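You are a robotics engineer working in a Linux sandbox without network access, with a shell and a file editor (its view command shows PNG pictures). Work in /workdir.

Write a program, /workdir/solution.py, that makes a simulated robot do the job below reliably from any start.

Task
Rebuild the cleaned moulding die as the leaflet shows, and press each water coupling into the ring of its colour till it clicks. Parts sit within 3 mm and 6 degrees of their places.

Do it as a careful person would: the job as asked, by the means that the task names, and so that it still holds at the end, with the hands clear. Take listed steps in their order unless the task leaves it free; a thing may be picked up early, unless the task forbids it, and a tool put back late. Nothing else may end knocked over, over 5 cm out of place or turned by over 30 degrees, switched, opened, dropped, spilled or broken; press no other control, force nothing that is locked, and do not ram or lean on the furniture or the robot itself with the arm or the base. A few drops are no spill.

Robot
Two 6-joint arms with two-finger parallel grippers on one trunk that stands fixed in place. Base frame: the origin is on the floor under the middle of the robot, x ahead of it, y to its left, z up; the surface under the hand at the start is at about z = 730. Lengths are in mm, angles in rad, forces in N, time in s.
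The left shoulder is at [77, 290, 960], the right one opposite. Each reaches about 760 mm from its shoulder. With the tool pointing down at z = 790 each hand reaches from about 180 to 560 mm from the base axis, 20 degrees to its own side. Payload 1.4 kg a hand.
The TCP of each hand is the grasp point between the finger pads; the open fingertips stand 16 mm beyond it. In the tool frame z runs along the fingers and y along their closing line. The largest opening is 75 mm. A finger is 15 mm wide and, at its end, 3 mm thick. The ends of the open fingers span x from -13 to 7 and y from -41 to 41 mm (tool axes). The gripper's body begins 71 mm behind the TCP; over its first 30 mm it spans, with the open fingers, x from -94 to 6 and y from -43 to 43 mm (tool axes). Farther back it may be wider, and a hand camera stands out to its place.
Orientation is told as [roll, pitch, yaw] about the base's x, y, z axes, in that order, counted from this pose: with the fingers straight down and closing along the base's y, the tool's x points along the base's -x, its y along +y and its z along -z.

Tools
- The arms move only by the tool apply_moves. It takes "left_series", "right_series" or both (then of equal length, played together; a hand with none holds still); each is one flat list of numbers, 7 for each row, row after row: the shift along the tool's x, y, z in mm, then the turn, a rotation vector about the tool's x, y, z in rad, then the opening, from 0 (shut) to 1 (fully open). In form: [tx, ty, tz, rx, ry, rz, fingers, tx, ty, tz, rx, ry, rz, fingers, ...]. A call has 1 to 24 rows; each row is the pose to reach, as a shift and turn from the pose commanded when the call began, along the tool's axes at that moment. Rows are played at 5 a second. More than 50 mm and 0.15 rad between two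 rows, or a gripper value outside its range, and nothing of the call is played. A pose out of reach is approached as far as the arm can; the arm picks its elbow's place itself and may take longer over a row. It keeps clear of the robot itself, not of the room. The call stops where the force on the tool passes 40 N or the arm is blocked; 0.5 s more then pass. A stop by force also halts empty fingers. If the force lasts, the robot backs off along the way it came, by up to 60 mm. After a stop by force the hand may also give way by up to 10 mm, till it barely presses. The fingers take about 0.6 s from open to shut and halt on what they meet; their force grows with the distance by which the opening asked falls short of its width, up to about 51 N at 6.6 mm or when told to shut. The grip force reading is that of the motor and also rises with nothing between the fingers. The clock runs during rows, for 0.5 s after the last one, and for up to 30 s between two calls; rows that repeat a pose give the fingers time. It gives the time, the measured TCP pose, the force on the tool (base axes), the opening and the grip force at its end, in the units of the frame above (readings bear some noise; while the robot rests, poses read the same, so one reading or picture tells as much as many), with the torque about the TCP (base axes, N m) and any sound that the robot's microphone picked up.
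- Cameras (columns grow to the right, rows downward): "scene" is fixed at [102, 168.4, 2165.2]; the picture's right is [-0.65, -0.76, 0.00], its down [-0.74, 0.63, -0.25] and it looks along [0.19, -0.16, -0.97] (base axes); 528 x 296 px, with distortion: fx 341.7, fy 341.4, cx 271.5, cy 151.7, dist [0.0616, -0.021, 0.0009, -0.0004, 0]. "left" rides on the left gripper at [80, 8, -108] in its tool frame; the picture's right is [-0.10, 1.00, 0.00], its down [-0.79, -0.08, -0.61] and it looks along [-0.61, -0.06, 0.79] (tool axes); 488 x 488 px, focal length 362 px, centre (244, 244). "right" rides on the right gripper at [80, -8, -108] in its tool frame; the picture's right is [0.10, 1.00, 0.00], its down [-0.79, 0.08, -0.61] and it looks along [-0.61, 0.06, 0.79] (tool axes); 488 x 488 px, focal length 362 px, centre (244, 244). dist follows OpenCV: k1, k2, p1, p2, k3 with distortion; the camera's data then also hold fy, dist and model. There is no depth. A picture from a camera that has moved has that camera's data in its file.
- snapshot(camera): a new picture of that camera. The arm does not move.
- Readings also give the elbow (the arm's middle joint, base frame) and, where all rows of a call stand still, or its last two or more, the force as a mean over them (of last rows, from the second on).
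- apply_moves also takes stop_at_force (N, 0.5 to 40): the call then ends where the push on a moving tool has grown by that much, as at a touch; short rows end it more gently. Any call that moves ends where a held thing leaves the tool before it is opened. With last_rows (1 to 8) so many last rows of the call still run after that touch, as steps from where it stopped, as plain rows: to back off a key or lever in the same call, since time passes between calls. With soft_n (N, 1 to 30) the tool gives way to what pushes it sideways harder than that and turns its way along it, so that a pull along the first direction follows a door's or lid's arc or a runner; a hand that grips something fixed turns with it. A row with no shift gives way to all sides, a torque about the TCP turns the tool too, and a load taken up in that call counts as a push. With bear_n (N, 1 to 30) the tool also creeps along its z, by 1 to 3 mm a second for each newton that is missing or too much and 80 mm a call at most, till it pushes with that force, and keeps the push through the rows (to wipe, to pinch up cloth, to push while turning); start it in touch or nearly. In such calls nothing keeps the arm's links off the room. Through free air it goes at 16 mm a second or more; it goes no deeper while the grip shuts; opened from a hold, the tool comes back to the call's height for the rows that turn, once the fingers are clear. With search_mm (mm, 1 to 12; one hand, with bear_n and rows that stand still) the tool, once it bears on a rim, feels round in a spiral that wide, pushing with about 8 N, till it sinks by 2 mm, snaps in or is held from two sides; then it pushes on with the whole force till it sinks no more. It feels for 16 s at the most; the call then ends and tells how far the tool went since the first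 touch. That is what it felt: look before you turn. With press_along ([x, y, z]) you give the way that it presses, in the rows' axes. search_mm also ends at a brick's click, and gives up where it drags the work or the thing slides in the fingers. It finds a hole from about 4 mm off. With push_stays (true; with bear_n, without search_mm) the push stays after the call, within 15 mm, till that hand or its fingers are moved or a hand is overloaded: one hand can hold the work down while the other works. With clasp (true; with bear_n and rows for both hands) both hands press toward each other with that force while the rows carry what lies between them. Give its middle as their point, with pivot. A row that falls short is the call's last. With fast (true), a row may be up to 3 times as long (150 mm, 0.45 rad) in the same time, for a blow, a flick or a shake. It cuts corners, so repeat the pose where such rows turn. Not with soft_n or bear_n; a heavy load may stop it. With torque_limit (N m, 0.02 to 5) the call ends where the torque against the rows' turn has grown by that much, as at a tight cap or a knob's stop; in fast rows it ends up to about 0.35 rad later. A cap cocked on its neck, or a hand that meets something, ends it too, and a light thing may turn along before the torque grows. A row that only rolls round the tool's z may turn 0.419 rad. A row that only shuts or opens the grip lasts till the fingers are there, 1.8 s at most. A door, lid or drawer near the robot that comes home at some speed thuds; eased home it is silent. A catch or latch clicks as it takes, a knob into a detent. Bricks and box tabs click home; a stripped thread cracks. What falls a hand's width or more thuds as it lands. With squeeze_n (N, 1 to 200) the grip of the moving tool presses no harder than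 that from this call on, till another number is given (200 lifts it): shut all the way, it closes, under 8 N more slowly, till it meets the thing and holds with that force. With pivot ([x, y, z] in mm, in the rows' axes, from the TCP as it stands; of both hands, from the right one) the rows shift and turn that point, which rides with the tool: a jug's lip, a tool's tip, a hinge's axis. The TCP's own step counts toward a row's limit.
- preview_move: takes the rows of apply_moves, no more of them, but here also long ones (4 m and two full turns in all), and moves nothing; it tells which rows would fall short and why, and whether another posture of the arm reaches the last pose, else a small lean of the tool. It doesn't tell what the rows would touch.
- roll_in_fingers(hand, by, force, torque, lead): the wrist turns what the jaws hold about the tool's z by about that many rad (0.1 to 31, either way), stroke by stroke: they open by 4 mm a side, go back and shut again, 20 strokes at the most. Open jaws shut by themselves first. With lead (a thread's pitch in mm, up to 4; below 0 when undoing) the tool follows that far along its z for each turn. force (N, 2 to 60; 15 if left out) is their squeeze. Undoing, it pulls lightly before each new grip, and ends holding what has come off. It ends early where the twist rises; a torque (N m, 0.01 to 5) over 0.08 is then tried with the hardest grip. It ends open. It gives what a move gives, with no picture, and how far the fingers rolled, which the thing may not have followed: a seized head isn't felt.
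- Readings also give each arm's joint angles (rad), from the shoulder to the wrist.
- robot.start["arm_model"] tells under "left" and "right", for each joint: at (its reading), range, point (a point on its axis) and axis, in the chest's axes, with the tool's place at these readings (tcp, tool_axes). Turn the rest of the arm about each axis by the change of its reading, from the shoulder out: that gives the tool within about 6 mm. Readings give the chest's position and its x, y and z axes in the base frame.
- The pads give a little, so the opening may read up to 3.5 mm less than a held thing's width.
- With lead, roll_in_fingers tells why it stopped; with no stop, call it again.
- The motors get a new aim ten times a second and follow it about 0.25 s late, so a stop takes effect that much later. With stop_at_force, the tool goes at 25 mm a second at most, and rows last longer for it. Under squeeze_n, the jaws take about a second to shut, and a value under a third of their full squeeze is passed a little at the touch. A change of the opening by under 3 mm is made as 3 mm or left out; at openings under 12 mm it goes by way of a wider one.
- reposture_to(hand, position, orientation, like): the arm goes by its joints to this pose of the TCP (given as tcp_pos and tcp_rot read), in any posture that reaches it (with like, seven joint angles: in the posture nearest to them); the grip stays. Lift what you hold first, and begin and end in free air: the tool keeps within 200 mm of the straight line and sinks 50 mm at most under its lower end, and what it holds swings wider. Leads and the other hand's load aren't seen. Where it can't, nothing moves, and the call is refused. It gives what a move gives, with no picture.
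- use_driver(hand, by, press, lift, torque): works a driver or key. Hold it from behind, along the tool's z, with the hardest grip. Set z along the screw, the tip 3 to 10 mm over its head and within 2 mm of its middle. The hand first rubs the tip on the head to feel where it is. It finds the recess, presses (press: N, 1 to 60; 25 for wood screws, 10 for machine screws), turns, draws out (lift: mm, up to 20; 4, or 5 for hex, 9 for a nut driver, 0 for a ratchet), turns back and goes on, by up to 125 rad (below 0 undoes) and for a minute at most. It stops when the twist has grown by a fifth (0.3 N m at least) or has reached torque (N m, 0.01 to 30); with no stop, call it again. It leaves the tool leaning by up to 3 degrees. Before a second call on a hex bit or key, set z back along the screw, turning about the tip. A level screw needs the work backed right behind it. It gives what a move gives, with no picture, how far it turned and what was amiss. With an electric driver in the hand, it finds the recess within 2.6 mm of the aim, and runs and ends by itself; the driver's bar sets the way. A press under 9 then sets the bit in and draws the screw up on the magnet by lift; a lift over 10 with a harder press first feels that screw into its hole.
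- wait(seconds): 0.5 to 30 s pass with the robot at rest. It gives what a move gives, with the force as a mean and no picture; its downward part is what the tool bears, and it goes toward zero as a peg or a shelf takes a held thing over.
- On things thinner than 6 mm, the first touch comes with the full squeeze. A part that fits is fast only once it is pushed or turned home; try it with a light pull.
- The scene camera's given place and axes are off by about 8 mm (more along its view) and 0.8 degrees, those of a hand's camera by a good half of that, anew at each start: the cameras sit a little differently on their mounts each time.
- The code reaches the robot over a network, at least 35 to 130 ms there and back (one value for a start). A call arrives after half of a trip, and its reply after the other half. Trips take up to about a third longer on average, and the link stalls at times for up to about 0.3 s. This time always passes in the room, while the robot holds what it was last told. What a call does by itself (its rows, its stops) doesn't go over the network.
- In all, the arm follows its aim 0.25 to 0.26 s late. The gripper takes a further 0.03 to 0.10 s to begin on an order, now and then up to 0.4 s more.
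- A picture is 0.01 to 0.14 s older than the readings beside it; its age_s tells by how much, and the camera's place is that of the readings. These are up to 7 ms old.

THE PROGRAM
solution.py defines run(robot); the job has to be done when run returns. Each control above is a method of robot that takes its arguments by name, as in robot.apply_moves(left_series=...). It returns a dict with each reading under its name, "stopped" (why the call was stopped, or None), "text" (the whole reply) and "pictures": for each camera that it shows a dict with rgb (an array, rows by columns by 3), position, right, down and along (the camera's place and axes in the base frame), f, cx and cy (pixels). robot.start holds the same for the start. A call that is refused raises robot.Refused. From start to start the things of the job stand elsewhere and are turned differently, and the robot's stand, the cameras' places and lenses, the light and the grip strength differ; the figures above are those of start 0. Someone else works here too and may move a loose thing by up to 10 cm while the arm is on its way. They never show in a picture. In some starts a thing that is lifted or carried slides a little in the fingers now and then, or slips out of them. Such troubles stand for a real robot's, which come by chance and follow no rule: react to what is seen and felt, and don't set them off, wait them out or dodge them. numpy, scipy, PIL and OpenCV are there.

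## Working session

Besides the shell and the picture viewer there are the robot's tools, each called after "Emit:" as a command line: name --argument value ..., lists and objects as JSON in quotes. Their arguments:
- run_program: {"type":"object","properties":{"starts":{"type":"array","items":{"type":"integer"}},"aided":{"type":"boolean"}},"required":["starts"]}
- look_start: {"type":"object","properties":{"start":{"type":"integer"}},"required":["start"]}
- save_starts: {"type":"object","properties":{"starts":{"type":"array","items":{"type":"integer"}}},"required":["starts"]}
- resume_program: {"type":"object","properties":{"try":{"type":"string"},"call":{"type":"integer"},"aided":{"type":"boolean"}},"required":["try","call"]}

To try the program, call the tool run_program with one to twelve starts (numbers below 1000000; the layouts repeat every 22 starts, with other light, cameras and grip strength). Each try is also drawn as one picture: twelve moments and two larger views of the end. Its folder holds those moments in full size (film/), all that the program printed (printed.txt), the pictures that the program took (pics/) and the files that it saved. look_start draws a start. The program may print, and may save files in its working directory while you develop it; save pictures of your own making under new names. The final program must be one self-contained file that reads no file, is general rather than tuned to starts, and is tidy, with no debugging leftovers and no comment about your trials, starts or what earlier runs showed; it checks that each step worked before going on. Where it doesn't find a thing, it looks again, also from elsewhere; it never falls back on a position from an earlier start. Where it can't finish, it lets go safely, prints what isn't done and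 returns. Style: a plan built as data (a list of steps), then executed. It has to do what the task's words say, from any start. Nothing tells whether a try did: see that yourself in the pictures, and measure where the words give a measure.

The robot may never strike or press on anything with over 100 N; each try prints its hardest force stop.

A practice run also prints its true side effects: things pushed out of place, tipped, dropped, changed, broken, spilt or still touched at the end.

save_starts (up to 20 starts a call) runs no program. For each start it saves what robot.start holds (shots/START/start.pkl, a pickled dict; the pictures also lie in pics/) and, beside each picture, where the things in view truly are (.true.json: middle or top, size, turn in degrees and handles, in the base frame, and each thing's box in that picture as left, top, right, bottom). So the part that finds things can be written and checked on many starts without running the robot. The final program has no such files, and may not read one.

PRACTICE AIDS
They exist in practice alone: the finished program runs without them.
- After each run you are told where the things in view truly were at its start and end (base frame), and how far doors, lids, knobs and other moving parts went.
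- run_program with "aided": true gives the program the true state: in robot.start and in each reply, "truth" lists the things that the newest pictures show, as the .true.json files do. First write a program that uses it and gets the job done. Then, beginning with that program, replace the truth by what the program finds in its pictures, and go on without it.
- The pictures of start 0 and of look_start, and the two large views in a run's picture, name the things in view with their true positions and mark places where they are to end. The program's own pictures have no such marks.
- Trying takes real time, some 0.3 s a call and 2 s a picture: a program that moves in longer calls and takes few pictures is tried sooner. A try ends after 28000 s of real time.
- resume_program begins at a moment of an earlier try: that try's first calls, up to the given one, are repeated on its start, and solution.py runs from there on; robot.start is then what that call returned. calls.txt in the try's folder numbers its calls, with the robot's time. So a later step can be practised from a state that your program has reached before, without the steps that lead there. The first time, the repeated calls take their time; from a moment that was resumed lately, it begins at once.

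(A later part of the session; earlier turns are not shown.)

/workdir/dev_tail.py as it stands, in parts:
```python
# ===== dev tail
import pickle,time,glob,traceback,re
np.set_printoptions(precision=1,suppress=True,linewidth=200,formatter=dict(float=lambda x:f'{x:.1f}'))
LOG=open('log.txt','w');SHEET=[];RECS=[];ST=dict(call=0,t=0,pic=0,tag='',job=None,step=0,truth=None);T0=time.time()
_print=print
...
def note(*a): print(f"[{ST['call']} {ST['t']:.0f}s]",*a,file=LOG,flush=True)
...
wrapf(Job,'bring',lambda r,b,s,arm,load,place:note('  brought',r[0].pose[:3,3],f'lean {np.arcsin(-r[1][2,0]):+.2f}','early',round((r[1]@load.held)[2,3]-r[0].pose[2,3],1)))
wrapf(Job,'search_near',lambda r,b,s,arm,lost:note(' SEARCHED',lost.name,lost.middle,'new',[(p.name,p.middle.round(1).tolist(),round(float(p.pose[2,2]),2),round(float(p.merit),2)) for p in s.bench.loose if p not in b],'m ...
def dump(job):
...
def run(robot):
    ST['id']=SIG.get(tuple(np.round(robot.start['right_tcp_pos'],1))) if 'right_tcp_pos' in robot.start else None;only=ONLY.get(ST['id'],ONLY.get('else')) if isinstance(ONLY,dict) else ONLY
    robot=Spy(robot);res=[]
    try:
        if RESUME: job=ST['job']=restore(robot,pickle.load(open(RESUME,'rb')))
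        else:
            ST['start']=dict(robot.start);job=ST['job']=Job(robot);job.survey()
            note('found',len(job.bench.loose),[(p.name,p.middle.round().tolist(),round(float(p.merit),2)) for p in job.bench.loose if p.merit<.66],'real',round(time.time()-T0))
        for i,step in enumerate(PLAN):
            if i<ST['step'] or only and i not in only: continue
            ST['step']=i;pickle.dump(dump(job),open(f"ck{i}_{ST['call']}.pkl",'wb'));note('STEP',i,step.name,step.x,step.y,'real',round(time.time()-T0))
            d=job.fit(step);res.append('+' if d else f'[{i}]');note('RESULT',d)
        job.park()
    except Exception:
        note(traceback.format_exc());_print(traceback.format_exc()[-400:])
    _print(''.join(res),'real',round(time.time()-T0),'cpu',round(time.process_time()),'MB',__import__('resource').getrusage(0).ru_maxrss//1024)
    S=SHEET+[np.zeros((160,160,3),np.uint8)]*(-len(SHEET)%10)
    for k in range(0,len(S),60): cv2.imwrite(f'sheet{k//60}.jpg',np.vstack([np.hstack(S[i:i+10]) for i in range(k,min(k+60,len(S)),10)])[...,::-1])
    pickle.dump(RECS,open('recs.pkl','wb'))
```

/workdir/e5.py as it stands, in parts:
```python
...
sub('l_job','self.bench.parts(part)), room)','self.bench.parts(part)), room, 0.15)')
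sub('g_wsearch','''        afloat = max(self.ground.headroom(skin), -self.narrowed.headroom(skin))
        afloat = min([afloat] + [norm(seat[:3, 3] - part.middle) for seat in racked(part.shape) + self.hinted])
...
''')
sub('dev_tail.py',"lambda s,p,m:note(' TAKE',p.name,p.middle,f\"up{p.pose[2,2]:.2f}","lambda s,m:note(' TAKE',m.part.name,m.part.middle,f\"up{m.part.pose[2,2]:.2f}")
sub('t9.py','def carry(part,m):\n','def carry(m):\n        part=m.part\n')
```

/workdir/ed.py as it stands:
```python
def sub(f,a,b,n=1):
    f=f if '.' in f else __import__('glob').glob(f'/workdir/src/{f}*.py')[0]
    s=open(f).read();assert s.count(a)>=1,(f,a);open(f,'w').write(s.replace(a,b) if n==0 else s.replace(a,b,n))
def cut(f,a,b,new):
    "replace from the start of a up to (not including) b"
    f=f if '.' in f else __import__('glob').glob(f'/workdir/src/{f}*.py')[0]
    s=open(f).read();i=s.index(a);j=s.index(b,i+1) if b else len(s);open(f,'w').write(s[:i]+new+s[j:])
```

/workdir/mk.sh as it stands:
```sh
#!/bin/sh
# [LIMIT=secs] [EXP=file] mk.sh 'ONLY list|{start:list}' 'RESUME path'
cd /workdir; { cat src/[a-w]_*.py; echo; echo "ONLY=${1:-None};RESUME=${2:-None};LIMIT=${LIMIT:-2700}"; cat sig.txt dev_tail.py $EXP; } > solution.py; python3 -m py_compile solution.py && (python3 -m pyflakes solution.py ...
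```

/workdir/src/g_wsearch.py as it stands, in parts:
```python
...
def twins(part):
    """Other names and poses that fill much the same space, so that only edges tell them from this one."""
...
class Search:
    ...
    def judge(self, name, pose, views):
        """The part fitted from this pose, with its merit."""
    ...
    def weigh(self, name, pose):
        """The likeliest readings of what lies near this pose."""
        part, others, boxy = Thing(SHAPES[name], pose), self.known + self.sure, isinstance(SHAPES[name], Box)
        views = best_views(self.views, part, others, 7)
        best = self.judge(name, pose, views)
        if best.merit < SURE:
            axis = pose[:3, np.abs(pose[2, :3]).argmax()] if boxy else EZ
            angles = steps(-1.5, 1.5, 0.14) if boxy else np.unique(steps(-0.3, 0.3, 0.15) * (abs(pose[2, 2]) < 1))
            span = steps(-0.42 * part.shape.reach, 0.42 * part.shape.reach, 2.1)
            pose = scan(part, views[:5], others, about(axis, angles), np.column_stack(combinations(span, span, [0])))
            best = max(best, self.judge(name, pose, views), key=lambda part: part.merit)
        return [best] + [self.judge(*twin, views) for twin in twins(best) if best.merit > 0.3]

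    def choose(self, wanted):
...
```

```bash
cd /workdir && cat src/j_grips.py src/d_parts.py src/d_bench.py src/e_hand.py
```

```text
# --------------------------------------------------------- choosing the grips
# Risks are rough numbers that add up; 1 is about as bad as two more moves of a part.

class Grips:
    """Ways to hold a part: its frames in tool axes, each with its width and its risk."""

    def __init__(self, poses, widths, risks):
        self.poses, self.widths, self.risks = np.asarray(poses), np.asarray(widths), np.asarray(risks)


def held_poses(shape):
    """Frames of a shape between the fingers."""
    swings = about(EY, np.arange(48) * np.pi / 24)
    if isinstance(shape, Box):
        faces = np.concatenate([about(EZ, [0, np.pi / 2]), about(EX, [np.pi / 2, -np.pi / 2])])
        k, face, x, z = combinations(np.arange(0, 48, 2), np.arange(4), np.arange(-7, 10, 4), np.arange(6, 23, 2.5))
        return frame(swings[k] @ DOWN @ faces[face], np.c_[x, 0 * x, z])
    depths = np.array([13.2, 11.5, 10, 7.5, 4.5])
    k, level, z = combinations(np.arange(-18, 19), steps(3 - shape.half[2], shape.half[2] - 2, 3.5), depths)
    sideways = frame(swings[k] @ DOWN, np.c_[0 * z + 0.5, 0 * z, z]) @ frame(p=-level[:, None] * EZ)
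    endways = [frame(turn(side * EX * np.pi / 2) @ turn(EZ * np.pi / 2), [0.5, 0, z]) for side in (-1, 1) for z in depths]
    return np.concatenate([sideways, endways])


@functools.cache
def grips_of(shape):
    """The grips in which the pads bear well on a shape."""
    skin, found = shape.skin(1.3 if isinstance(shape, Turned) else 2.5), []
    for pose in held_poses(shape):
        x, y, z = (points := apply(pose, skin)).T
        between = (x < FINGER_FRONT + 1.5) & (z < FINGER_TIP + 1.5) & (x > finger_back(z) - 1.5)
        width = 2 * np.abs(y[between]).max(initial=0)
        bite = np.min([6.7 - x, 14.1 - z, x + np.minimum(12 - z / 2, 9), z + 15], 0)
        touched = (np.abs(y) > width / 2 - 0.3) & (bite > 0)
        if touched.sum() > 3 and width < 60 and z.min() > -45:
            span = norm(points[touched].std(0) * [1, 0, 1])
            offset = points[touched].mean(0) * [1, 0, 1] - pose[:3, 3]
            risk = (2.5 * np.exp(-min(bite[touched].max(), 5.5) / 1.3) + 1.5 * np.exp(-span / 1.3)
                    + 0.03 * norm(cross(offset, pose[:3, 2])) + 0.004 * norm(offset))
            if risk < 0.9:
                found.append((pose, width, risk))
    return Grips(*zip(*found))


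def levelled(pose):
    """A round part's pose, spun so that its y axis is level."""
    axis = pose[:3, 2]
    side = unit(cross(EZ, axis) if abs(axis[2]) < 0.9999 else cross(axis, EX))
    return frame(np.c_[cross(side, axis), side, axis], pose[:3, 3])


class Place:
    """Where a part rests, depth mm deep in a hole, and the poses in which a hand may have it there.

    From a slack hole a part may be let go aslant: it rights itself.
    """

    def __init__(self, shape, pose, depth=0.0, risk=0.0, spins=48, slack=False, click=False):
        self.shape, self.pose, self.depth, self.slack, self.click = shape, pose, depth, slack, click
        self.mouth, self.tight = pose[2, 3] - shape.half[2] + depth, depth > 0 and not slack
        origin, spins = (pose, 2) if isinstance(shape, Box) else (levelled(pose), spins)
        spin, tilt = combinations(np.arange(spins) * 2 * np.pi / spins, [0, 0.13, 0.26] if slack else [0])
        mouth = frame(p=(depth - shape.half[2]) * EZ)
        aslant = shifted(mouth @ frame(about(EY, tilt)), shape.half[0] * tilt[:, None] * EZ) @ inv(mouth)
        self.poses, self.risks, self.exact = origin @ frame(about(EZ, spin)) @ aslant, risk + 1.2 * tilt, tilt == 0

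    def holds(self, pose):
        """Whether a part at this pose sits all the way down in the hole, the right way round."""
        off = pose[:3, 3] - self.pose[:3, 3]
        square = isinstance(self.shape, Turned) or abs(pose[:3, 0] @ self.pose[:3, 0]) > 0.99
        return norm(off[:2]) < 2.2 and -6 < off[2] < 2 and pose[2, 2] > 0.996 and square

    def putting(self, grips):
        """What putting a part here adds to the risk; a leaning hand's camera sees a tight hole badly."""
        lean = np.arccos(np.clip(-slants(self.poses, grips)[2], -1, 1))
        blind = np.where(lean < 0.7, 0, np.inf if self.click else 1.5)
        return self.risks[:, None] + self.tight * (2.5 * np.maximum(lean - 0.3, 0) + blind)


class Room:
    """What a hand has to keep clear of: fixed things, and loose ones, which fall at a touch."""

    RADII = (0, 2, 4, 7, 11)
    WEIGHTS = np.array([0.1, 0.35, 0.12, 0.04, 0.0, 1.0, 1.3, 0.6, 0.2, 0.05])
    SOFTNESS = np.repeat([1.0, 2.5], 5)

    def __init__(self, fixed, loose):
        self.heights = fixed.plus(loose)
        maps = fixed, Heights(np.full_like(fixed.cells, 3 * TABLE)).plus(loose)
        self.cells = np.stack([heights.grown(r).cells.ravel() for heights in maps for r in self.RADII], -1)

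    def headroom(self, tools, points):
        """For each frame and each map: how far the lowest of the points is above what stands near it."""
        rows = np.float32(shifted(tools, np.r_[0.5 - Heights.CORNER, 0])[:, :3].transpose(1, 2, 0))
        x, y, z = np.float32(np.c_[points, np.ones(len(points))]) @ rows
        under = self.cells.take(x.astype(np.int32) * np.int32(Heights.SIZE[1]) + y.astype(np.int32), 0, mode="clip")
        return np.subtract(z[..., None], under, out=under).min(0)

    def risk(self, headroom):
        risk = np.exp(-np.maximum(headroom, 0) / self.SOFTNESS) @ self.WEIGHTS
        return np.where(headroom[..., [0, 5]].min(-1) < 0, np.inf, risk)


def way_out(tools):
    """The direction nearest to straight up in which the open fingers slide off a part."""
    closing = tools[..., :3, 1]
    return unit(EZ - closing * closing[..., 2:])


def slants(poses, grips):
    """For each pose of a part and each grip: how steeply the tool's x, y and z axes rise."""
    return [poses[:, 2, :3] @ grips.poses[:, axis, :3].T for axis in range(3)]


def rate(arm, poses, grips, room, plays=(5,)):
    """For each pose of a part and each grip: the risk of having the hand there, and the best play of the fingers."""
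    risks, best_play = np.full((2, len(poses), len(grips.poses)), np.inf)
    back, roll, up = slants(poses, grips)
    pairs, body = np.argwhere((up < -0.36) & (np.abs(roll) < 0.45) & (back < 0.6)), body_points(arm.cal.mount())
    for chunk in np.array_split(pairs, len(pairs) // 2000 + 1):
        tools = poses[chunk[:, 0]] @ inv(grips.poses[chunk[:, 1]])
        keep = room.headroom(tools, np.vstack([[0, 0, 12], body[::7] - 4 * EZ]))[:, 0] > 0
        keep[keep] = arm.can_reach(tools[keep], 0.03)
        keep[keep] = arm.can_reach(shifted(tools[keep], 45 * EZ), 0.02)
        (i, k), tools = chunk[keep].T, tools[keep]

        def fingers(play, lift=0):
            aside, above = tools[:, :3, 1] * (grips.widths[k, None] / 2 + play), lift * way_out(tools)
            return np.minimum(*[room.headroom(shifted(tools, side * aside + above), FINGER * [1, side, 1])
                                for side in (-1, 1)])

        shut, lifts = room.headroom(tools, body) - 4, [0]
        if len(plays) > 1:
            shut, lifts = np.minimum(shut, fingers(0)), [0, 15]
        options = [room.risk(np.min([shut] + [fingers(play, lift) for lift in lifts], 0)) + 2 * np.exp(-play / 1.6)
                   for play in plays]
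        posture = 0.6 * np.exp((0.03 - arm.cal.margin(tools)) / 0.06) + 0.6 * (1 + up[i, k]) + 2 * roll[i, k] ** 2
        risks[i, k], best_play[i, k] = np.min(options, 0) + posture, np.array(plays)[np.argmin(options, 0)]
    return risks, best_play


def resting_turns(shape):
    """The ways in which a shape may be laid down between two grips."""
    if isinstance(shape, Turned):
        return turn(EY * np.pi / 2)[None]
    return np.concatenate([about(EX, np.arange(3) * np.pi / 2), turn(EY * np.pi / 2)[None]])


def stages(shape, parts):
    """Free places where a part can wait: on the mat before the die, or in a hole."""
    x, y, heading, k = combinations([-165, -125], np.arange(-150, 151, 60), np.arange(24) * np.pi / 12,
                                    np.arange(len(resting_turns(shape))))
    poses = frame(about(EZ, heading) @ resting_turns(shape)[k], np.c_[x, y, 0 * x])
    poses = shifted(poses, (MAT - apply(poses, shape.corners)[..., 2].min(1))[:, None] * EZ)
    places = [Place(shape, pose, risk=0.1 if pose[0, 3] > -150 else 0.2, spins=2) for pose in poses]
    if isinstance(shape, Turned):
        stem = shape.z[shape.r.argmax()] + shape.half[2]
        places += [Place(shape, frame(p=[-150, y, MAT + shape.half[2]]), risk=0.8, spins=24) for y in range(-150, 151, 60)]
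        places += [Place(shape, frame(p=[-56, y, shape.half[2]]), risk=1.3, spins=24) for y in (-54, 54)]
        places += [Place(shape, pose, min(stem, 12), 0.3, 24) for pose in racked(shape)]
        places += [Place(shape, frame(p=[x, y, shape.half[2] - stem]), stem, 0.1, 24, slack=True)
                   for x, y, r in PILLAR_HOLES if shape.r[1] + 1.5 < r < shape.r.max() - 1]
    return [place for place in places if all(part.distance(place.pose[:3, 3]) > shape.half[0] + 22 for part in parts)]


@dataclass
class Move:
    """One carry of a part: by which arm, in which grip, from which frame of the tool and to which place."""

    part: Thing
    arm: Arm
    held: np.ndarray
    width: float
    play: float
    tool: np.ndarray
    place: Place
    risk: float


CARRY = 0.5


def picks_of(arms, part, room):
    """For each arm, pose and grip: the risk of picking a part, and the best play of the fingers."""
    grips, poses = grips_of(part.shape), Place(part.shape, part.pose).poses
    risks, plays = zip(*[rate(arm, poses, grips, room, (3, 5.5, 9)) for arm in arms])
    return np.array(risks) + grips.risks, np.array(plays)


def first_move(arms, part, goals, between, room):
    """The first of the least risky series of carries that brings a part to one of the goals, or None."""
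    grips, places, (picks, plays) = grips_of(part.shape), goals + between, picks_of(arms, part, room)
    if np.isinf(picks.min()):
        return None
    poses, extra, exact = joined([(place.poses, place.putting(grips), place.exact) for place in places])
    firsts = np.cumsum([0] + [len(place.poses) for place in places[:-1]])
    takes, puts = [], []
    for arm in arms:
        risks = rate(arm, poses, grips, room)[0]
        takes.append(np.minimum.reduceat(np.where(exact[:, None], risks, np.inf), firsts) + grips.risks + CARRY)
        puts.append(np.minimum.reduceat(risks + extra, firsts))
    takes, puts = np.array(takes), np.array(puts)
    rest = np.r_[np.zeros(len(goals)), np.full(len(between), np.inf)]
    for _ in range(3):
        rest = np.minimum(rest, (takes + (puts + rest[:, None]).min(1, keepdims=True)).min((0, 2)))
    onward = puts + rest[:, None]
    total = picks + onward.min(1)[:, None] + CARRY
    a, i, k = np.unravel_index(total.argmin(), total.shape)
    if np.isinf(total[a, i, k]):
        return None
    tool = Place(part.shape, part.pose).poses[i] @ inv(grips.poses[k])
    return Move(part, arms[a], grips.poses[k], grips.widths[k], plays[a, i, k], tool, places[onward[a, :, k].argmin()],
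                total[a, i, k])


def pin(length, colour):
    return Turned([(0, 2.3, colour), (1.8, 3.6, colour), (15, 3.6, colour), (15, 6, colour), (length - 4, 6, colour),
                   (length, 4.5, colour)])


def pillar(r):
    return Turned([(0, r - 1.5, "grey"), (1.6, r - 0.15, "grey"), (20, r - 0.15, "grey"), (20, r + 3.4, "grey"),
                   (24, r + 3.4, "grey"), (24, r + 1, "grey"), (66, r + 1, "grey"), (72, r - 1.8, "grey")])


def coupling(colour):
    return Turned([(0, 3, "brass"), (1.5, 4.2, "brass"), (12, 4.2, colour), (12, 8.4, colour), (28, 8.4, "brass"),
                   (28, 4.5, "brass"), (34, 4.5, "brass"), (34, 5.5, "brass"), (37, 5.5, "brass"), (38, 4.5, "brass")], 2.5)


def insert(colour):
    return Box((44, 44, 30), colour, [(-12, 0, 4.1), (12, 0, 4.1)], 1.8)


SPRUE = Turned([(0, 4.5, "brass"), (1.3, 5.6, "brass"), (18, 5.6, "brass"), (18, 14, "brass"), (30, 14, "brass"),
                (31, 13.3, "brass")], 2.6)

# In the order in which they are easiest to tell from everything else.
SHAPES = {"copper insert": insert("copper"), "brass insert": insert("brass"), "steel insert": insert("grey"),
          "lock block": Box((31.5, 17.5, 29.8), "black", (), 1.9), "sprue bush": SPRUE,
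          "blue water coupling": coupling("blue"), "red water coupling": coupling("red"),
          "guide pillar": pillar(7), "thick guide pillar": pillar(9),
          "tall core pin": pin(47, "black"), "short core pin": pin(33, "grey")}


def weight(shape):
    """Roughly, in newtons."""
    if isinstance(shape, Box):
        return 8e-5 * np.prod(2 * shape.half)
    return 8e-5 * np.pi * np.diff(shape.z) @ (shape.r[1:] * shape.r[:-1])


# ------------------------------------------------------- the die and its bench
# The world frame is the die's: origin in the middle of its top, x towards the rings, z up.

BENCH_HEIGHT = 730.0
MAT, TABLE, TABLE_FRONT = -35.0, -43.0, -230
RINGS = [("blue", 58, 60), ("red", 58, 20), ("red", 58, -20), ("blue", 58, -60)]
PILLAR_HOLES = [(x, y, 9.3 if x < 0 < y else 7.2) for x in (56, -56) for y in (108, -108)]
ROUND_HOLES = PILLAR_HOLES + [(-54, 0, 6.3)]
POCKETS = [(0, y, 45, 45) for y in (-60, 0, 60)] + [(0, y, 33, 19) for y in (-108, 108)]
MOUTHS = [((x, y), rectangle(x, y, 0, length, width, 4.5)) for x, y, length, width in POCKETS]
MOUTHS += [((x, y), circle(x, y, 0, r)) for x, y, r in ROUND_HOLES]
LABEL = (-61, -54)
LEAFLET_TILT = np.radians(60.3)


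def standing(shape, x, y, z, name=""):
    return Thing(shape, frame(p=[x, y, z + shape.height / 2]), name)


DIE = standing(Box((160, 260, 35), "grey"), 0, 0, MAT)
BOARD = standing(Box((319, 840, 8), "mat"), -30, 0, TABLE)
# What looks grey without being in the way: the sticker on the mat, and the floor before the table.
BACKDROPS = [standing(Box((16, 114, 0.2), "grey"), -178, 0, MAT),
             standing(Box((400, 1600, 0.2), "grey"), TABLE_FRONT - 197, 0, TABLE)]
RACKS = [standing(Box((86, 146, 16), "grey", [(x, y, 3.7) for x in (-30, 30) for y in (-60, 0, 60)]), 20, 290, MAT),
         standing(Box((27, 177, 13), "grey", [(0, y, 4.4) for y in (-75, -25, 25, 75)]), -20, -285, MAT),
         standing(Box((30, 30, 19), "grey", [(0, 0, 5.9)]), -105, -215, MAT)]
RACKS += [standing(Box((2 * r + 18, 2 * r + 18, 21), "grey", [(0, 0, r - 0.1)]), 60, y, MAT)
          for y, r in ((-210, 7), (-260, 7), (-310, 9), (-360, 7))]


def bare_bench():
    """The heights of the table, the mat, the racks and the die with its pockets."""
    heights, (xs, ys) = Heights.table().plus([BOARD, DIE] + RACKS), Heights.grid()
    for x, y, length, width in POCKETS:
        heights.cells[(np.abs(xs - x) < length / 2) & (np.abs(ys - y) < width / 2)] = -15
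    for x, y, r in ROUND_HOLES:
        heights.cells[np.hypot(xs - x, ys - y) < r] = -20
    return heights


def over_die(point):
    return DIE.distance(point * [1, 1, 0]) < 1


def die_outline(filled=()):
    """The edges on the die's top, but for those of the places that are filled."""
    free = [edge for at, edge in MOUTHS if all(norm(np.subtract(at, f[:2])) > 8 for f in filled)]
    rings = [circle(x + 0.2, y, 0, 11.25, 20) for _, x, y in RINGS]
    return joined([rectangle(0, 0, 0, 160, 260), rectangle(*LABEL, 0, 18, 48)] + rings + free)


def top_edges(thing):
    x, y, z = thing.middle + thing.shape.half[2] * EZ
    rim = rectangle(x, y, z, *2 * thing.shape.half[:2], 6 + thing.shape.reach / 60)
    return joined([rim] + [circle(x + dx, y + dy, z, r, 12) for dx, dy, r in thing.shape.holes])


def landmarks(filled=()):
    return joined([die_outline(filled)] + [top_edges(thing) for thing in RACKS + [BOARD]])


# ------------------------------------------------------------------ the hand
# In tool axes; y is counted outwards from the pad.

FINGER_EDGE = np.array([[6.7, 24.1, -54.3], [6.7, 6.9, -13.4], [6.7, 3.7, 4.7], [6.7, 2.0, 13.6], [5.5, -0.2, 14.1],
                        [-4.6, -0.25, 14.0], [-17.8, -0.05, 0.4], [-31.0, 0.2, -19.1], [-42.0, 0.0, -44.3]])
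FINGER_TIP, FINGER_FRONT = 15.5, 7.0


def finger_back(z):
    """How far the blade of a finger spreads away from the camera."""
    return np.interp(z, [-44, -39, -28, 0, FINGER_TIP], [-95, -70, -50, -19, -4.5])


def finger_points():
    points = []
    for z in (FINGER_TIP, 10, 3, -6, -17, -28, -39, -44, -55):
        thickness = np.interp(z, [-54, -13, 0, FINGER_TIP], [25, 7.5, 5.2, 3])
        for x in steps(finger_back(z), FINGER_FRONT, np.interp(z, [-44, 3], [15, 6])):
            points += [[x, y, z] for y in (0, thickness)]
    return np.array(points)


FINGER = finger_points()
PALM = np.column_stack(combinations(steps(-104, 14, 15), steps(-55, 55, 14), [-58]))
WRIST = np.column_stack(combinations([-110, -44, 22], [-65, 0, 65], [-110, -180, -250]))


def both_fingers(points, gap):
    return [(points + [0, gap / 2, 0]) * [1, side, 1] for side in (-1, 1)]


def body_points(mount):
    """Points on the outside of the gripper's body and its camera."""
    camera = apply(mount, np.column_stack(combinations([-16, 0, 16], [-16, 0, 16], [4, -28])))
    stalk = np.column_stack(combinations(steps(10, 80, 12), [-12, 12], [-118]))
    return np.vstack([PALM, WRIST, camera, stalk])


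def hand_points(gap, mount):
    return np.vstack(both_fingers(FINGER, gap) + [body_points(mount)])


def finger_outline():
    edge = joined([line(a, b, 1.5) for a, b in zip(FINGER_EDGE, FINGER_EDGE[1:])])
    points, tangents = (column[edge[0][:, 2] > -36] for column in edge)
    return np.vstack(both_fingers(points, OPENING)), np.vstack(both_fingers(tangents, 0))


def hand_cover(gap, front_only):
    """Patches, in tool axes, that together cover what the hand hides from its camera.

    Only the fingers' fronts can hide a part that is between them.
    """
    front = [[FINGER_FRONT, 0, z] for z in (14.3, -54)]
    tip, root = np.vstack([FINGER_EDGE[1:5], front]), np.vstack([FINGER_EDGE[:2], front[1], [7, 0, -13.4]])
    base = [[7, 26, -54], [7, 26, -75], [7, 0, -75], [7, 0, -54], [-20, 0, -75]]
    patches = [tip, root] + ([] if front_only else [np.vstack([FINGER_EDGE[4:], [[-42, 0, -70]], front]), base])
    rail = np.column_stack(combinations([-20, 14], [-70, 70], [-64, -85]))
    return [side for patch in patches for side in both_fingers(np.array(patch), gap)] + [rail]
```

```bash
cd /workdir && python3 - <<'E'
from ed import *
sub('g_wsearch','''        return [best] + [self.judge(*twin, views) for twin in twins(best) if best.merit > 0.3]
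''','''        readings = [best] + [self.judge(*twin, views) for twin in twins(best) if best.merit > 0.3]
        better = max(readings, key=lambda part: part.merit)
        return readings + [self.judge(*twin, views) for twin in twins(better) if better.merit > best.merit + 0.03]
''')
sub('dev_tail.py',"lambda r,b,s,arm,lost:note(' SEARCHED'","lambda r,b,s,arm,lost,*_:note(' SEARCHED'")
sub('dev_tail.py',"""note('RESULT',d)
""","""note('RESULT',d)
            if not d and not GOON: break
""")
sub('dev_tail.py',"import pickle,time,glob,traceback,re\n","import pickle,time,glob,traceback,re\nGOON=False\n")
E
cat evald.py; cat lg.py; cat sig.txt | head -c 600; ulimit -v 2500000; export OMP_NUM_THREADS=1; time python3 evald.py 19 14 2>&1 | tail -20
```

```text
exec(open('dv.py').read())
WANT={"copper insert":1,"brass insert":1,"steel insert":1,"lock block":2,"sprue bush":1,"blue water coupling":2,"red water coupling":2,"guide pillar":3,"thick guide pillar":1,"tall core pin":3,"short core pin":3}
def err(a,b):
    if isinstance(a.shape,Turned): ang=np.arccos(np.clip(a.pose[:3,2]@b.pose[:3,2],-1,1))
    else: ang=min(norm(turn_of(a.pose[:3,:3]@np.diag(d)@b.pose[:3,:3].T)) for d in ([1,1,1],[-1,-1,1]))
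    return norm(a.middle-b.middle),np.degrees(ang)
if __name__=='__main__':
 for s in map(int,sys.argv[1:]):
    S,V=survey(s);T=truth(s);t=time.time();Q=Search(V,[DIE]+RACKS+furniture(s),bare_bench().plus(furniture(s)),[-230,-540],[250,540]);F=Q.find([k for k,n in WANT.items() for _ in range(n)]);o=[]
    for f in F:
        m=[x for x in T if x.name==f.name and norm(x.middle-f.middle)<12];d=f'{f.name[:11]}@{f.middle.round(0)} m{f.merit:.2f}'
        if not m: o+=['NEW '+d]*int(f.merit<.66)
        else:
            e=err(f,m[0]);T.remove(m[0])
            if e[0]>2 or e[1]>4: o.append(f'OFF {e[0]:.1f}mm {e[1]:.0f}deg '+d)
            elif f.merit<.66: o.append('weak '+d)
    o+=[f'MISS {x.name} {x.middle.round(0)}' for x in T]
    rej=[r for r in sorted(Q.rivals,key=lambda r:-r.merit) if not any(norm(r.middle-f.middle)<15 for f in F)]
    print(s,len(F),f'{time.time()-t:.0f}s','best false',[(r.name[:9],r.middle.round(0).tolist(),round(float(r.merit),2)) for r in rej[:1]],*['\n    '+x for x in o],flush=True)
    pickle.dump([(f.name,f.pose) for f in F],open(f'cache/found{s}.pkl','wb'))
import sys,re
# lg.py run fromcall tocall [extra-exclude-regex] [maxlines]
f=sys.argv[1];a,b=int(sys.argv[2]),int(sys.argv[3]);ex=sys.argv[4] if len(sys.argv)>4 else 'align|settled|took True|crept|grip ';n=0
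for l in open(f'runs/{f}/log.txt'):
    m=re.match(r'\[(\d+) \d+s\] *(.*)',l)
    if not m or not a<=int(m[1])<=b or re.search(ex,l) or 'TEXT' in l and ('sank' in l or 'stopped in row' in l): continue
    t=m[2]
    for x,y in ((r'left joints allow.*?\] |right joints allow.*?\] ',''),(r'the (left|right) tool went since the first touch:','since'),(r'stopped in row \d+ \(\w+ hand\): ',''),(r'; the commanded pose is now the measured one',''),(' water coupling','C'),(' core pin','P'),('guide pillar','pillar'),(r'pic \d+ ',''),('share ',''),(r'\.0\b',''),(r'-0\b(?!\.)','0'),('tip xy off ',''),(' False$',''),(r'(fit \w+ \S+ d \[.*?\]) \[.*?\]',r'\1')): t=re.sub(x,y,t)
    print(m[1],t[:170]);n+=1
    if n>=int(sys.argv[5] if len(sys.argv)>5 else 90): break
SIG={(246.6, -479.4, 965.7): 0, (289.6, -421.1, 965.1): 1, (291.6, -417.1, 961.6): 2, (261.0, -466.6, 964.6): 3, (286.5, -423.9, 963.4): 4, (349.8, -180.5, 966.0): 5, (273.2, -445.6, 964.8): 6, (283.3, -433.7, 991.8): 7, (334.0, -210.4, 966.3): 8, (289.1, -422.3, 989.1): 9, (319.6, -92.3, 966.0): 10, (301.1, -398.2, 963.6): 11, (270.5, -451.9, 963.6): 12, (302.3, -400.2, 964.1): 13, (288.9, -419.3, 962.9): 14, (263.9, -462.9, 964.6): 15, (307.7, -376.1, 963.7): 16, (257.9, -465.3, 997.6): 17, (275.6, -448.6, 964.0): 18, (295.6, -412.4, 987.5): 19}
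19 20 13s best false [('tall core', [-105.0, -215.0, -7.0], 0.31)]
14 20 14s best false [('tall core', [-105.0, -215.0, -7.0], 0.35)]
real	0m27.564s
user	0m28.097s
sys	0m1.549s
```

```bash
cd /workdir && sed -i 's/^GOON=False/GOON=True/' dev_tail.py && LIMIT=1700 ./mk.sh '[12,13,14,15,16,17,18,19]'
```

```text
(no output)
```

Emit:
run_program --starts '[0,2,3,8,9,10,11,12]' --aided true

```text
start 0: the program ran to its end; ended at 1366 s after 856 calls; force stops 0; side effects: none; picture: runs/025_start0/film.png
truly, at the start (base frame, mm): copper insert middle [328.0, 180.0, 753.0], turned -90.0 degrees; short core pin middle [446.0, 126.0, 754.0], turned 155.0 degrees; tall core pin middle [486.0, 362.0, 761.0], turned 138.0 degrees; steel insert middle [387.0, 381.0, 753.0], turned 103.0 degrees; tall core pin middle [523.0, 176.0, 761.0], turned -25.0 degrees; brass insert middle [541.0, 267.0, 753.0], turned 38.0 degrees; tall core pin middle [522.0, 208.0, 761.0], turned 151.0 degrees; thick guide pillar middle [507.0, -189.0, 774.0], turned -173.0 degrees; guide pillar middle [546.0, -145.0, 774.0], turned -105.0 degrees; guide pillar middle [576.0, -227.0, 766.0], turned -102.0 degrees; guide pillar middle [550.0, -429.0, 774.0], turned 8.0 degrees; lock block middle [323.0, -320.0, 753.0], turned -90.0 degrees; lock block middle [323.0, -380.0, 753.0], turned -90.0 degrees; sprue bush middle [323.0, -245.0, 754.0], turned -90.0 degrees; blue water coupling middle [576.0, -279.0, 739.0], turned -47.0 degrees; red water coupling middle [532.0, -275.0, 747.0], turned 126.0 degrees
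truly, at the end (base frame, mm): copper insert middle [328.0, 180.0, 753.0], turned -90.0 degrees; steel insert middle [387.0, 381.0, 753.0], turned 103.0 degrees; brass insert middle [541.0, 267.0, 753.0], turned 38.0 degrees; thick guide pillar middle [371.0, 78.0, 789.0], turned -136.0 degrees; guide pillar middle [484.0, -138.0, 789.0], turned -114.0 degrees; guide pillar middle [372.0, -138.0, 789.0], turned -117.0 degrees; guide pillar middle [484.0, 78.0, 789.0], turned 69.0 degrees; lock block middle [323.0, -320.0, 753.0], turned -90.0 degrees; lock block middle [323.0, -380.0, 753.0], turned -90.0 degrees; sprue bush middle [323.0, -245.0, 754.0], turned -90.0 degrees; blue water coupling middle [486.0, -90.0, 780.0], turned -175.0 degrees; lens case middle [391.0, -597.0, 745.0], turned -90.0 degrees
++++++++ real 1304 cpu 164 MB 380

start 2: the program ran to its end; ended at 1701 s after 1040 calls; force stops 0; side effects: none; picture: runs/025_start2/film.png
truly, at the start (base frame, mm): copper insert middle [278.0, 230.0, 753.0], turned -90.0 degrees; short core pin middle [307.0, 423.0, 754.0], turned -50.0 degrees; steel insert middle [482.0, 415.0, 753.0], turned 45.0 degrees; short core pin middle [235.0, 408.0, 754.0], turned -12.0 degrees; tall core pin middle [397.0, 433.0, 761.0], turned -12.0 degrees; brass insert middle [493.0, 227.0, 753.0], turned -164.0 degrees; short core pin middle [391.0, 201.0, 754.0], turned 152.0 degrees; tall core pin middle [362.0, 468.0, 736.0], turned 0.0 degrees; thick guide pillar middle [407.0, -248.0, 774.0], turned 53.0 degrees; guide pillar middle [503.0, -285.0, 774.0], turned -70.0 degrees; guide pillar middle [475.0, -157.0, 774.0], turned 0.0 degrees; guide pillar middle [473.0, -384.0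, 774.0], turned 162.0 degrees; lock block middle [273.0, -270.0, 753.0], turned -90.0 degrees; lock block middle [507.0, -346.0, 753.0], turned -90.0 degrees; sprue bush middle [273.0, -195.0, 754.0], turned -90.0 degrees; blue water coupling middle [494.0, -243.0, 747.0], turned -6.0 degrees
truly, at the end (base frame, mm): copper insert middle [278.0, 230.0, 753.0], turned -90.0 degrees; short core pin middle [307.0, 423.0, 754.0], turned -50.0 degrees; tall core pin middle [499.0, 309.0, 761.0], turned -154.0 degrees; steel insert middle [482.0, 415.0, 753.0], turned 45.0 degrees; short core pin middle [235.0, 408.0, 754.0], turned -12.0 degrees; tall core pin middle [397.0, 433.0, 761.0], turned -12.0 degrees; brass insert middle [493.0, 227.0, 753.0], turned -164.0 degrees; short core pin middle [391.0, 201.0, 754.0], turned 152.0 degrees; tall core pin middle [362.0, 468.0, 736.0], turned 0.0 degrees; thick guide pillar middle [322.0, 128.0, 789.0], turned 16.0 degrees; guide pillar middle [434.0, -88.0, 789.0], turned -71.0 degrees; guide pillar middle [322.0, -88.0, 789.0], turned 137.0 degrees; guide pillar middle [434.0, 128.0, 789.0], turned 162.0 degrees; lock block middle [273.0, -270.0, 753.0], turned -90.0 degrees; lock block middle [507.0, -346.0, 753.0], turned -90.0 degrees; sprue bush middle [273.0, -195.0, 754.0], turned -90.0 degrees
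++++++++ real 1533 cpu 216 MB 428

start 3: the program ran to its end; ended at 1684 s after 1081 calls; force stops 0; side effects: none; picture: runs/025_start3/film.png
truly, at the start (base frame, mm): copper insert middle [328.0, 130.0, 753.0], turned -90.0 degrees; short core pin middle [448.0, 289.0, 754.0], turned -55.0 degrees; tall core pin middle [424.0, 123.0, 761.0], turned 131.0 degrees; steel insert middle [328.0, 290.0, 753.0], turned -90.0 degrees; short core pin middle [395.0, 348.0, 746.0], turned 157.0 degrees; tall core pin middle [585.0, 215.0, 736.0], turned -96.0 degrees; brass insert middle [448.0, 336.0, 753.0], turned 8.0 degrees; short core pin middle [482.0, 105.0, 754.0], turned 148.0 degrees; tall core pin middle [565.0, 294.0, 753.0], turned -137.0 degrees; thick guide pillar middle [537.0, -225.0, 774.0], turned 109.0 degrees; guide pillar middle [449.0, -347.0, 774.0], turned -62.0 degrees; guide pillar middle [605.0, -87.0, 740.0], turned -88.0 degrees; guide pillar middle [531.0, -443.0, 774.0], turned -128.0 degrees; lock block middle [441.0, -408.0, 753.0], turned 10.0 degrees; lock block middle [457.0, -509.0, 750.0], turned -148.0 degrees; sprue bush middle [465.0, -301.0, 756.0], turned 13.0 degrees
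truly, at the end (base frame, mm): copper insert middle [328.0, 130.0, 753.0], turned -90.0 degrees; tall core pin middle [424.0, 123.0, 761.0], turned 131.0 degrees; steel insert middle [328.0, 290.0, 753.0], turned -90.0 degrees; short core pin middle [395.0, 348.0, 746.0], turned 157.0 degrees; tall core pin middle [585.0, 215.0, 736.0], turned -96.0 degrees; brass insert middle [448.0, 336.0, 753.0], turned 8.0 degrees; tall core pin middle [565.0, 294.0, 753.0], turned -137.0 degrees; thick guide pillar middle [278.0, 70.0, 774.0], turned -5.0 degrees; guide pillar middle [484.0, 29.0, 789.0], turned -47.0 degrees; guide pillar middle [605.0, -87.0, 740.0], turned -88.0 degrees; guide pillar middle [484.0, -188.0, 789.0], turned -83.0 degrees; lock block middle [441.0, -408.0, 753.0], turned 10.0 degrees; lock block middle [457.0, -509.0, 750.0], turned -147.0 degrees; sprue bush middle [453.0, -300.0, 749.0], turned 26.0 degrees; blue water coupling middle [486.0, -140.0, 780.0], turned 147.0 degrees; red water coupling middle [486.0, -60.0, 780.0], turned -38.0 degrees
on.py", line 2291, in g
    r=f(*a,**k)
  File "solution.py", line 1348, in go
    if "fall short" not in self.robot.preview_move(**self.rows(some))["text"]:
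                           ~~~~~~~~~~~~~~~~~~~~~~~^^^^^^^^^^^^^^^^^^^
  File "solution.py", line 2268, in f
    if time.time()-T0>LIMIT: raise TimeoutError('LIMIT')
                             ^^^^^^^^^^^^^^^^^^^^^^^^^^^
TimeoutError: LIMIT

++++++ real 1700 cpu 326 MB 414

start 8: the program ran to its end; ended at 1475 s after 973 calls; force stops 0; side effects: none; picture: runs/025_start8/film.png
truly, at the start (base frame, mm): copper insert middle [527.0, 149.0, 753.0], turned 52.0 degrees; short core pin middle [552.0, 220.0, 744.0], turned 93.0 degrees; tall core pin middle [549.0, 53.0, 761.0], turned -70.0 degrees; steel insert middle [464.0, 352.0, 751.0], turned -133.0 degrees; short core pin middle [324.0, 336.0, 754.0], turned -146.0 degrees; tall core pin middle [486.0, 86.0, 761.0], turned 10.0 degrees; brass insert middle [328.0, 210.0, 753.0], turned -90.0 degrees; tall core pin middle [527.0, 233.0, 761.0], turned 142.0 degrees; thick guide pillar middle [459.0, -365.0, 774.0], turned 138.0 degrees; guide pillar middle [520.0, -284.0, 774.0], turned 80.0 degrees; guide pillar middle [524.0, -376.0, 774.0], turned 175.0 degrees; guide pillar middle [522.0, -489.0, 774.0], turned 9.0 degrees; lock block middle [598.0, -271.0, 745.0], turned 83.0 degrees; lock block middle [548.0, -438.0, 753.0], turned 131.0 degrees; sprue bush middle [323.0, -295.0, 754.0], turned -90.0 degrees; blue water coupling middle [516.0, -340.0, 746.0], turned 3.0 degrees
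truly, at the end (base frame, mm): copper insert middle [527.0, 149.0, 753.0], turned 52.0 degrees; short core pin middle [552.0, 220.0, 744.0], turned 93.0 degrees; tall core pin middle [549.0, 53.0, 761.0], turned -70.0 degrees; steel insert middle [464.0, 353.0, 751.0], turned -133.0 degrees; tall core pin middle [486.0, 86.0, 761.0], turned 10.0 degrees; brass insert middle [328.0, 210.0, 753.0], turned -90.0 degrees; short core pin middle [399.0, 307.0, 754.0], turned -27.0 degrees; tall core pin middle [527.0, 233.0, 761.0], turned 142.0 degrees; thick guide pillar middle [372.0, 28.0, 789.0], turned 140.0 degrees; guide pillar middle [484.0, -188.0, 789.0], turned 81.0 degrees; guide pillar middle [484.0, 28.0, 789.0], turned -71.0 degrees; guide pillar middle [372.0, -188.0, 789.0], turned 5.0 degrees; lock block middle [598.0, -271.0, 745.0], turned 83.0 degrees; lock block middle [548.0, -438.0, 753.0], turned 131.0 degrees; sprue bush middle [323.0, -295.0, 754.0], turned -90.0 degrees; blue water coupling middle [486.0, -140.0, 780.0], turned 134.0 degrees
++++++++ real 1429 cpu 189 MB 397

start 9: the program ran to its end; ended at 1755 s after 1075 calls; force stops 0; side effects: none; picture: runs/025_start9/film.png
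truly, at the start (base frame, mm): copper insert middle [541.0, 433.0, 753.0], turned 100.0 degrees; short core pin middle [466.0, 432.0, 754.0], turned 95.0 degrees; tall core pin middle [537.0, 186.0, 761.0], turned 2.0 degrees; steel insert middle [414.0, 425.0, 753.0], turned 7.0 degrees; short core pin middle [319.0, 434.0, 754.0], turned -50.0 degrees; tall core pin middle [244.0, 416.0, 761.0], turned 133.0 degrees; brass insert middle [513.0, 234.0, 753.0], turned 165.0 degrees; short core pin middle [443.0, 170.0, 754.0], turned -79.0 degrees; tall core pin middle [523.0, 345.0, 761.0], turned -42.0 degrees; thick guide pillar middle [447.0, -227.0, 774.0], turned 113.0 degrees; guide pillar middle [531.0, -286.0, 774.0], turned -109.0 degrees; guide pillar middle [567.0, -243.0, 766.0], turned -126.0 degrees; guide pillar middle [539.0, -395.0, 774.0], turned -133.0 degrees; lock block middle [323.0, -270.0, 753.0], turned -90.0 degrees; lock block middle [458.0, -388.0, 753.0], turned 71.0 degrees; sprue bush middle [545.0, -165.0, 753.0], turned -166.0 degrees
truly, at the end (base frame, mm): copper insert middle [541.0, 433.0, 753.0], turned 100.0 degrees; short core pin middle [466.0, 432.0, 754.0], turned 95.0 degrees; tall core pin middle [537.0, 186.0, 761.0], turned 2.0 degrees; steel insert middle [414.0, 425.0, 753.0], turned 7.0 degrees; short core pin middle [319.0, 434.0, 754.0], turned -50.0 degrees; tall core pin middle [244.0, 416.0, 761.0], turned 133.0 degrees; brass insert middle [513.0, 234.0, 753.0], turned 165.0 degrees; short core pin middle [443.0, 170.0, 754.0], turned -79.0 degrees; tall core pin middle [523.0, 345.0, 761.0], turned -42.0 degrees; thick guide pillar middle [447.0, -227.0, 774.0], turned 113.0 degrees; guide pillar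 middle [303.0, -128.0, 748.0], turned 10.0 degrees; guide pillar middle [588.0, -188.0, 740.0], turned 149.0 degrees; guide pillar middle [484.0, 128.0, 789.0], turned -105.0 degrees; lock block middle [323.0, -270.0, 753.0], turned -90.0 degrees; lock block middle [458.0, -388.0, 753.0], turned 71.0 degrees; sprue bush middle [545.0, -165.0, 753.0], turned -166.0 degrees
on.py", line 2291, in g
    r=f(*a,**k)
  File "solution.py", line 1348, in go
    if "fall short" not in self.robot.preview_move(**self.rows(some))["text"]:
                           ~~~~~~~~~~~~~~~~~~~~~~~^^^^^^^^^^^^^^^^^^^
  File "solution.py", line 2268, in f
    if time.time()-T0>LIMIT: raise TimeoutError('LIMIT')
                             ^^^^^^^^^^^^^^^^^^^^^^^^^^^
TimeoutError: LIMIT

+++++ real 1730 cpu 342 MB 446

start 10: the program ran to its end; ended at 1662 s after 1027 calls; force stops 0; side effects: none; picture: runs/025_start10/film.png
truly, at the start (base frame, mm): copper insert middle [378.0, 280.0, 753.0], turned -90.0 degrees; short core pin middle [267.0, 440.0, 736.0], turned 103.0 degrees; tall core pin middle [592.0, 409.0, 761.0], turned -179.0 degrees; steel insert middle [405.0, 500.0, 751.0], turned 25.0 degrees; short core pin middle [518.0, 247.0, 754.0], turned -14.0 degrees; tall core pin middle [485.0, 261.0, 761.0], turned -42.0 degrees; brass insert middle [520.0, 487.0, 753.0], turned -56.0 degrees; short core pin middle [594.0, 485.0, 754.0], turned 17.0 degrees; thick guide pillar middle [650.0, -50.0, 766.0], turned -97.0 degrees; guide pillar middle [585.0, 4.0, 774.0], turned -88.0 degrees; guide pillar middle [595.0, -87.0, 774.0], turned 163.0 degrees; guide pillar middle [573.0, -376.0, 763.0], turned 175.0 degrees; lock block middle [492.0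, -139.0, 753.0], turned -122.0 degrees; lock block middle [373.0, -280.0, 753.0], turned -90.0 degrees; sprue bush middle [521.0, -88.0, 753.0], turned 5.0 degrees; blue water coupling middle [580.0, -215.0, 746.0], turned 91.0 degrees
truly, at the end (base frame, mm): copper insert middle [378.0, 280.0, 753.0], turned -90.0 degrees; short core pin middle [267.0, 440.0, 736.0], turned 103.0 degrees; steel insert middle [405.0, 501.0, 751.0], turned 24.0 degrees; short core pin middle [518.0, 247.0, 754.0], turned -14.0 degrees; tall core pin middle [485.0, 261.0, 761.0], turned -42.0 degrees; brass insert middle [520.0, 487.0, 753.0], turned -56.0 degrees; thick guide pillar middle [650.0, -50.0, 766.0], turned -97.0 degrees; guide pillar middle [585.0, 4.0, 774.0], turned -80.0 degrees; guide pillar middle [534.0, 178.0, 789.0], turned 170.0 degrees; guide pillar middle [573.0, -376.0, 762.0], turned 172.0 degrees; lock block middle [492.0, -139.0, 753.0], turned -122.0 degrees; lock block middle [373.0, -280.0, 753.0], turned -90.0 degrees; sprue bush middle [521.0, -88.0, 753.0], turned 5.0 degrees; blue water coupling middle [536.0, 130.0, 780.0], turned -160.0 degrees; red water coupling middle [536.0, 50.0, 780.0], turned -69.0 degrees; red water coupling middle [536.0, 90.0, 780.0], turned 79.0 degrees
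.things(load and load.part)
                     ~~~~~~~~^^
  File "solution.py", line 1404, in look
    picture = self.robot.snapshot(camera=self.side)["pictures"][self.side]
              ~~~~~~~~~~~~~~~~~~~^^^^^^^^^^^^^^^^^^
  File "solution.py", line 2268, in f
    if time.time()-T0>LIMIT: raise TimeoutError('LIMIT')
                             ^^^^^^^^^^^^^^^^^^^^^^^^^^^
TimeoutError: LIMIT

+++++ real 1700 cpu 346 MB 427

start 11: the program ran to its end; ended at 1512 s after 967 calls; force stops 0; side effects: none; picture: runs/025_start11/film.png
truly, at the start (base frame, mm): copper insert middle [328.0, 280.0, 753.0], turned -90.0 degrees; short core pin middle [510.0, 246.0, 754.0], turned 122.0 degrees; tall core pin middle [496.0, 497.0, 753.0], turned 81.0 degrees; steel insert middle [350.0, 488.0, 753.0], turned 67.0 degrees; short core pin middle [421.0, 463.0, 754.0], turned -48.0 degrees; tall core pin middle [485.0, 459.0, 761.0], turned 44.0 degrees; brass insert middle [529.0, 383.0, 753.0], turned 60.0 degrees; short core pin middle [511.0, 310.0, 754.0], turned -41.0 degrees; tall core pin middle [540.0, 331.0, 761.0], turned 35.0 degrees; thick guide pillar middle [488.0, -240.0, 775.0], turned -90.0 degrees; guide pillar middle [539.0, -67.0, 774.0], turned 176.0 degrees; guide pillar middle [567.0, -109.0, 766.0], turned 121.0 degrees; guide pillar middle [554.0, -303.0, 774.0], turned 128.0 degrees; lock block middle [443.0, -208.0, 753.0], turned 105.0 degrees; lock block middle [431.0, -329.0, 753.0], turned 114.0 degrees; sprue bush middle [323.0, -145.0, 754.0], turned -90.0 degrees
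truly, at the end (base frame, mm): copper insert middle [328.0, 280.0, 753.0], turned -90.0 degrees; short core pin middle [510.0, 246.0, 754.0], turned 122.0 degrees; tall core pin middle [496.0, 497.0, 753.0], turned 81.0 degrees; steel insert middle [350.0, 488.0, 753.0], turned 67.0 degrees; short core pin middle [421.0, 463.0, 754.0], turned -48.0 degrees; tall core pin middle [485.0, 459.0, 761.0], turned 44.0 degrees; brass insert middle [529.0, 383.0, 753.0], turned 60.0 degrees; short core pin middle [511.0, 310.0, 754.0], turned -41.0 degrees; tall core pin middle [540.0, 331.0, 761.0], turned 35.0 degrees; thick guide pillar middle [372.0, 178.0, 789.0], turned 174.0 degrees; guide pillar middle [484.0, 178.0, 789.0], turned -110.0 degrees; guide pillar middle [372.0, -38.0, 789.0], turned 174.0 degrees; guide pillar middle [484.0, -38.0, 789.0], turned 159.0 degrees; lock block middle [443.0, -208.0, 753.0], turned 105.0 degrees; lock block middle [431.0, -329.0, 753.0], turned 114.0 degrees; sprue bush middle [323.0, -145.0, 754.0], turned -90.0 degrees
++++++++ real 1495 cpu 223 MB 377

start 12: the program ran to its end; ended at 1544 s after 1065 calls; force stops 0; side effects: none; picture: runs/025_start12/film.png
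truly, at the start (base frame, mm): copper insert middle [586.0, 174.0, 753.0], turned 48.0 degrees; short core pin middle [601.0, 316.0, 754.0], turned -155.0 degrees; tall core pin middle [593.0, 353.0, 761.0], turned 177.0 degrees; steel insert middle [378.0, 340.0, 753.0], turned -90.0 degrees; tall core pin middle [614.0, 80.0, 753.0], turned -80.0 degrees; brass insert middle [505.0, 384.0, 753.0], turned -177.0 degrees; short core pin middle [323.0, 363.0, 754.0], turned -77.0 degrees; tall core pin middle [367.0, 399.0, 753.0], turned -147.0 degrees; thick guide pillar middle [646.0, -117.0, 766.0], turned 153.0 degrees; guide pillar middle [619.0, -228.0, 766.0], turned -88.0 degrees; guide pillar middle [594.0, -148.0, 774.0], turned 7.0 degrees; guide pillar middle [484.0, -420.0, 774.0], turned -17.0 degrees; lock block middle [373.0, -320.0, 753.0], turned -90.0 degrees; lock block middle [533.0, -445.0, 753.0], turned -159.0 degrees; sprue bush middle [373.0, -245.0, 754.0], turned -90.0 degrees; blue water coupling middle [545.0, -204.0, 746.0], turned 102.0 degrees
truly, at the end (base frame, mm): copper insert middle [586.0, 174.0, 753.0], turned 48.0 degrees; steel insert middle [378.0, 340.0, 753.0], turned -90.0 degrees; tall core pin middle [614.0, 80.0, 753.0], turned -80.0 degrees; brass insert middle [505.0, 384.0, 753.0], turned -177.0 degrees; thick guide pillar middle [422.0, 78.0, 789.0], turned -148.0 degrees; guide pillar middle [422.0, -138.0, 789.0], turned -31.0 degrees; guide pillar middle [534.0, -137.0, 789.0], turned 0.0 degrees; guide pillar middle [534.0, 78.0, 789.0], turned -3.0 degrees; lock block middle [373.0, -320.0, 753.0], turned -90.0 degrees; lock block middle [533.0, -445.0, 753.0], turned -159.0 degrees; sprue bush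 middle [373.0, -245.0, 754.0], turned -90.0 degrees; blue water coupling middle [536.0, 30.0, 780.0], turned 29.0 degrees; red water coupling middle [536.0, -50.0, 780.0], turned 66.0 degrees; red water coupling middle [536.0, -10.0, 780.0], turned 83.0 degrees; blue water coupling middle [536.0, -90.0, 780.0], turned -79.0 degrees; lens case middle [441.0, -597.0, 745.0], turned -90.0 degrees
++++++++ real 1518 cpu 222 MB 442
```

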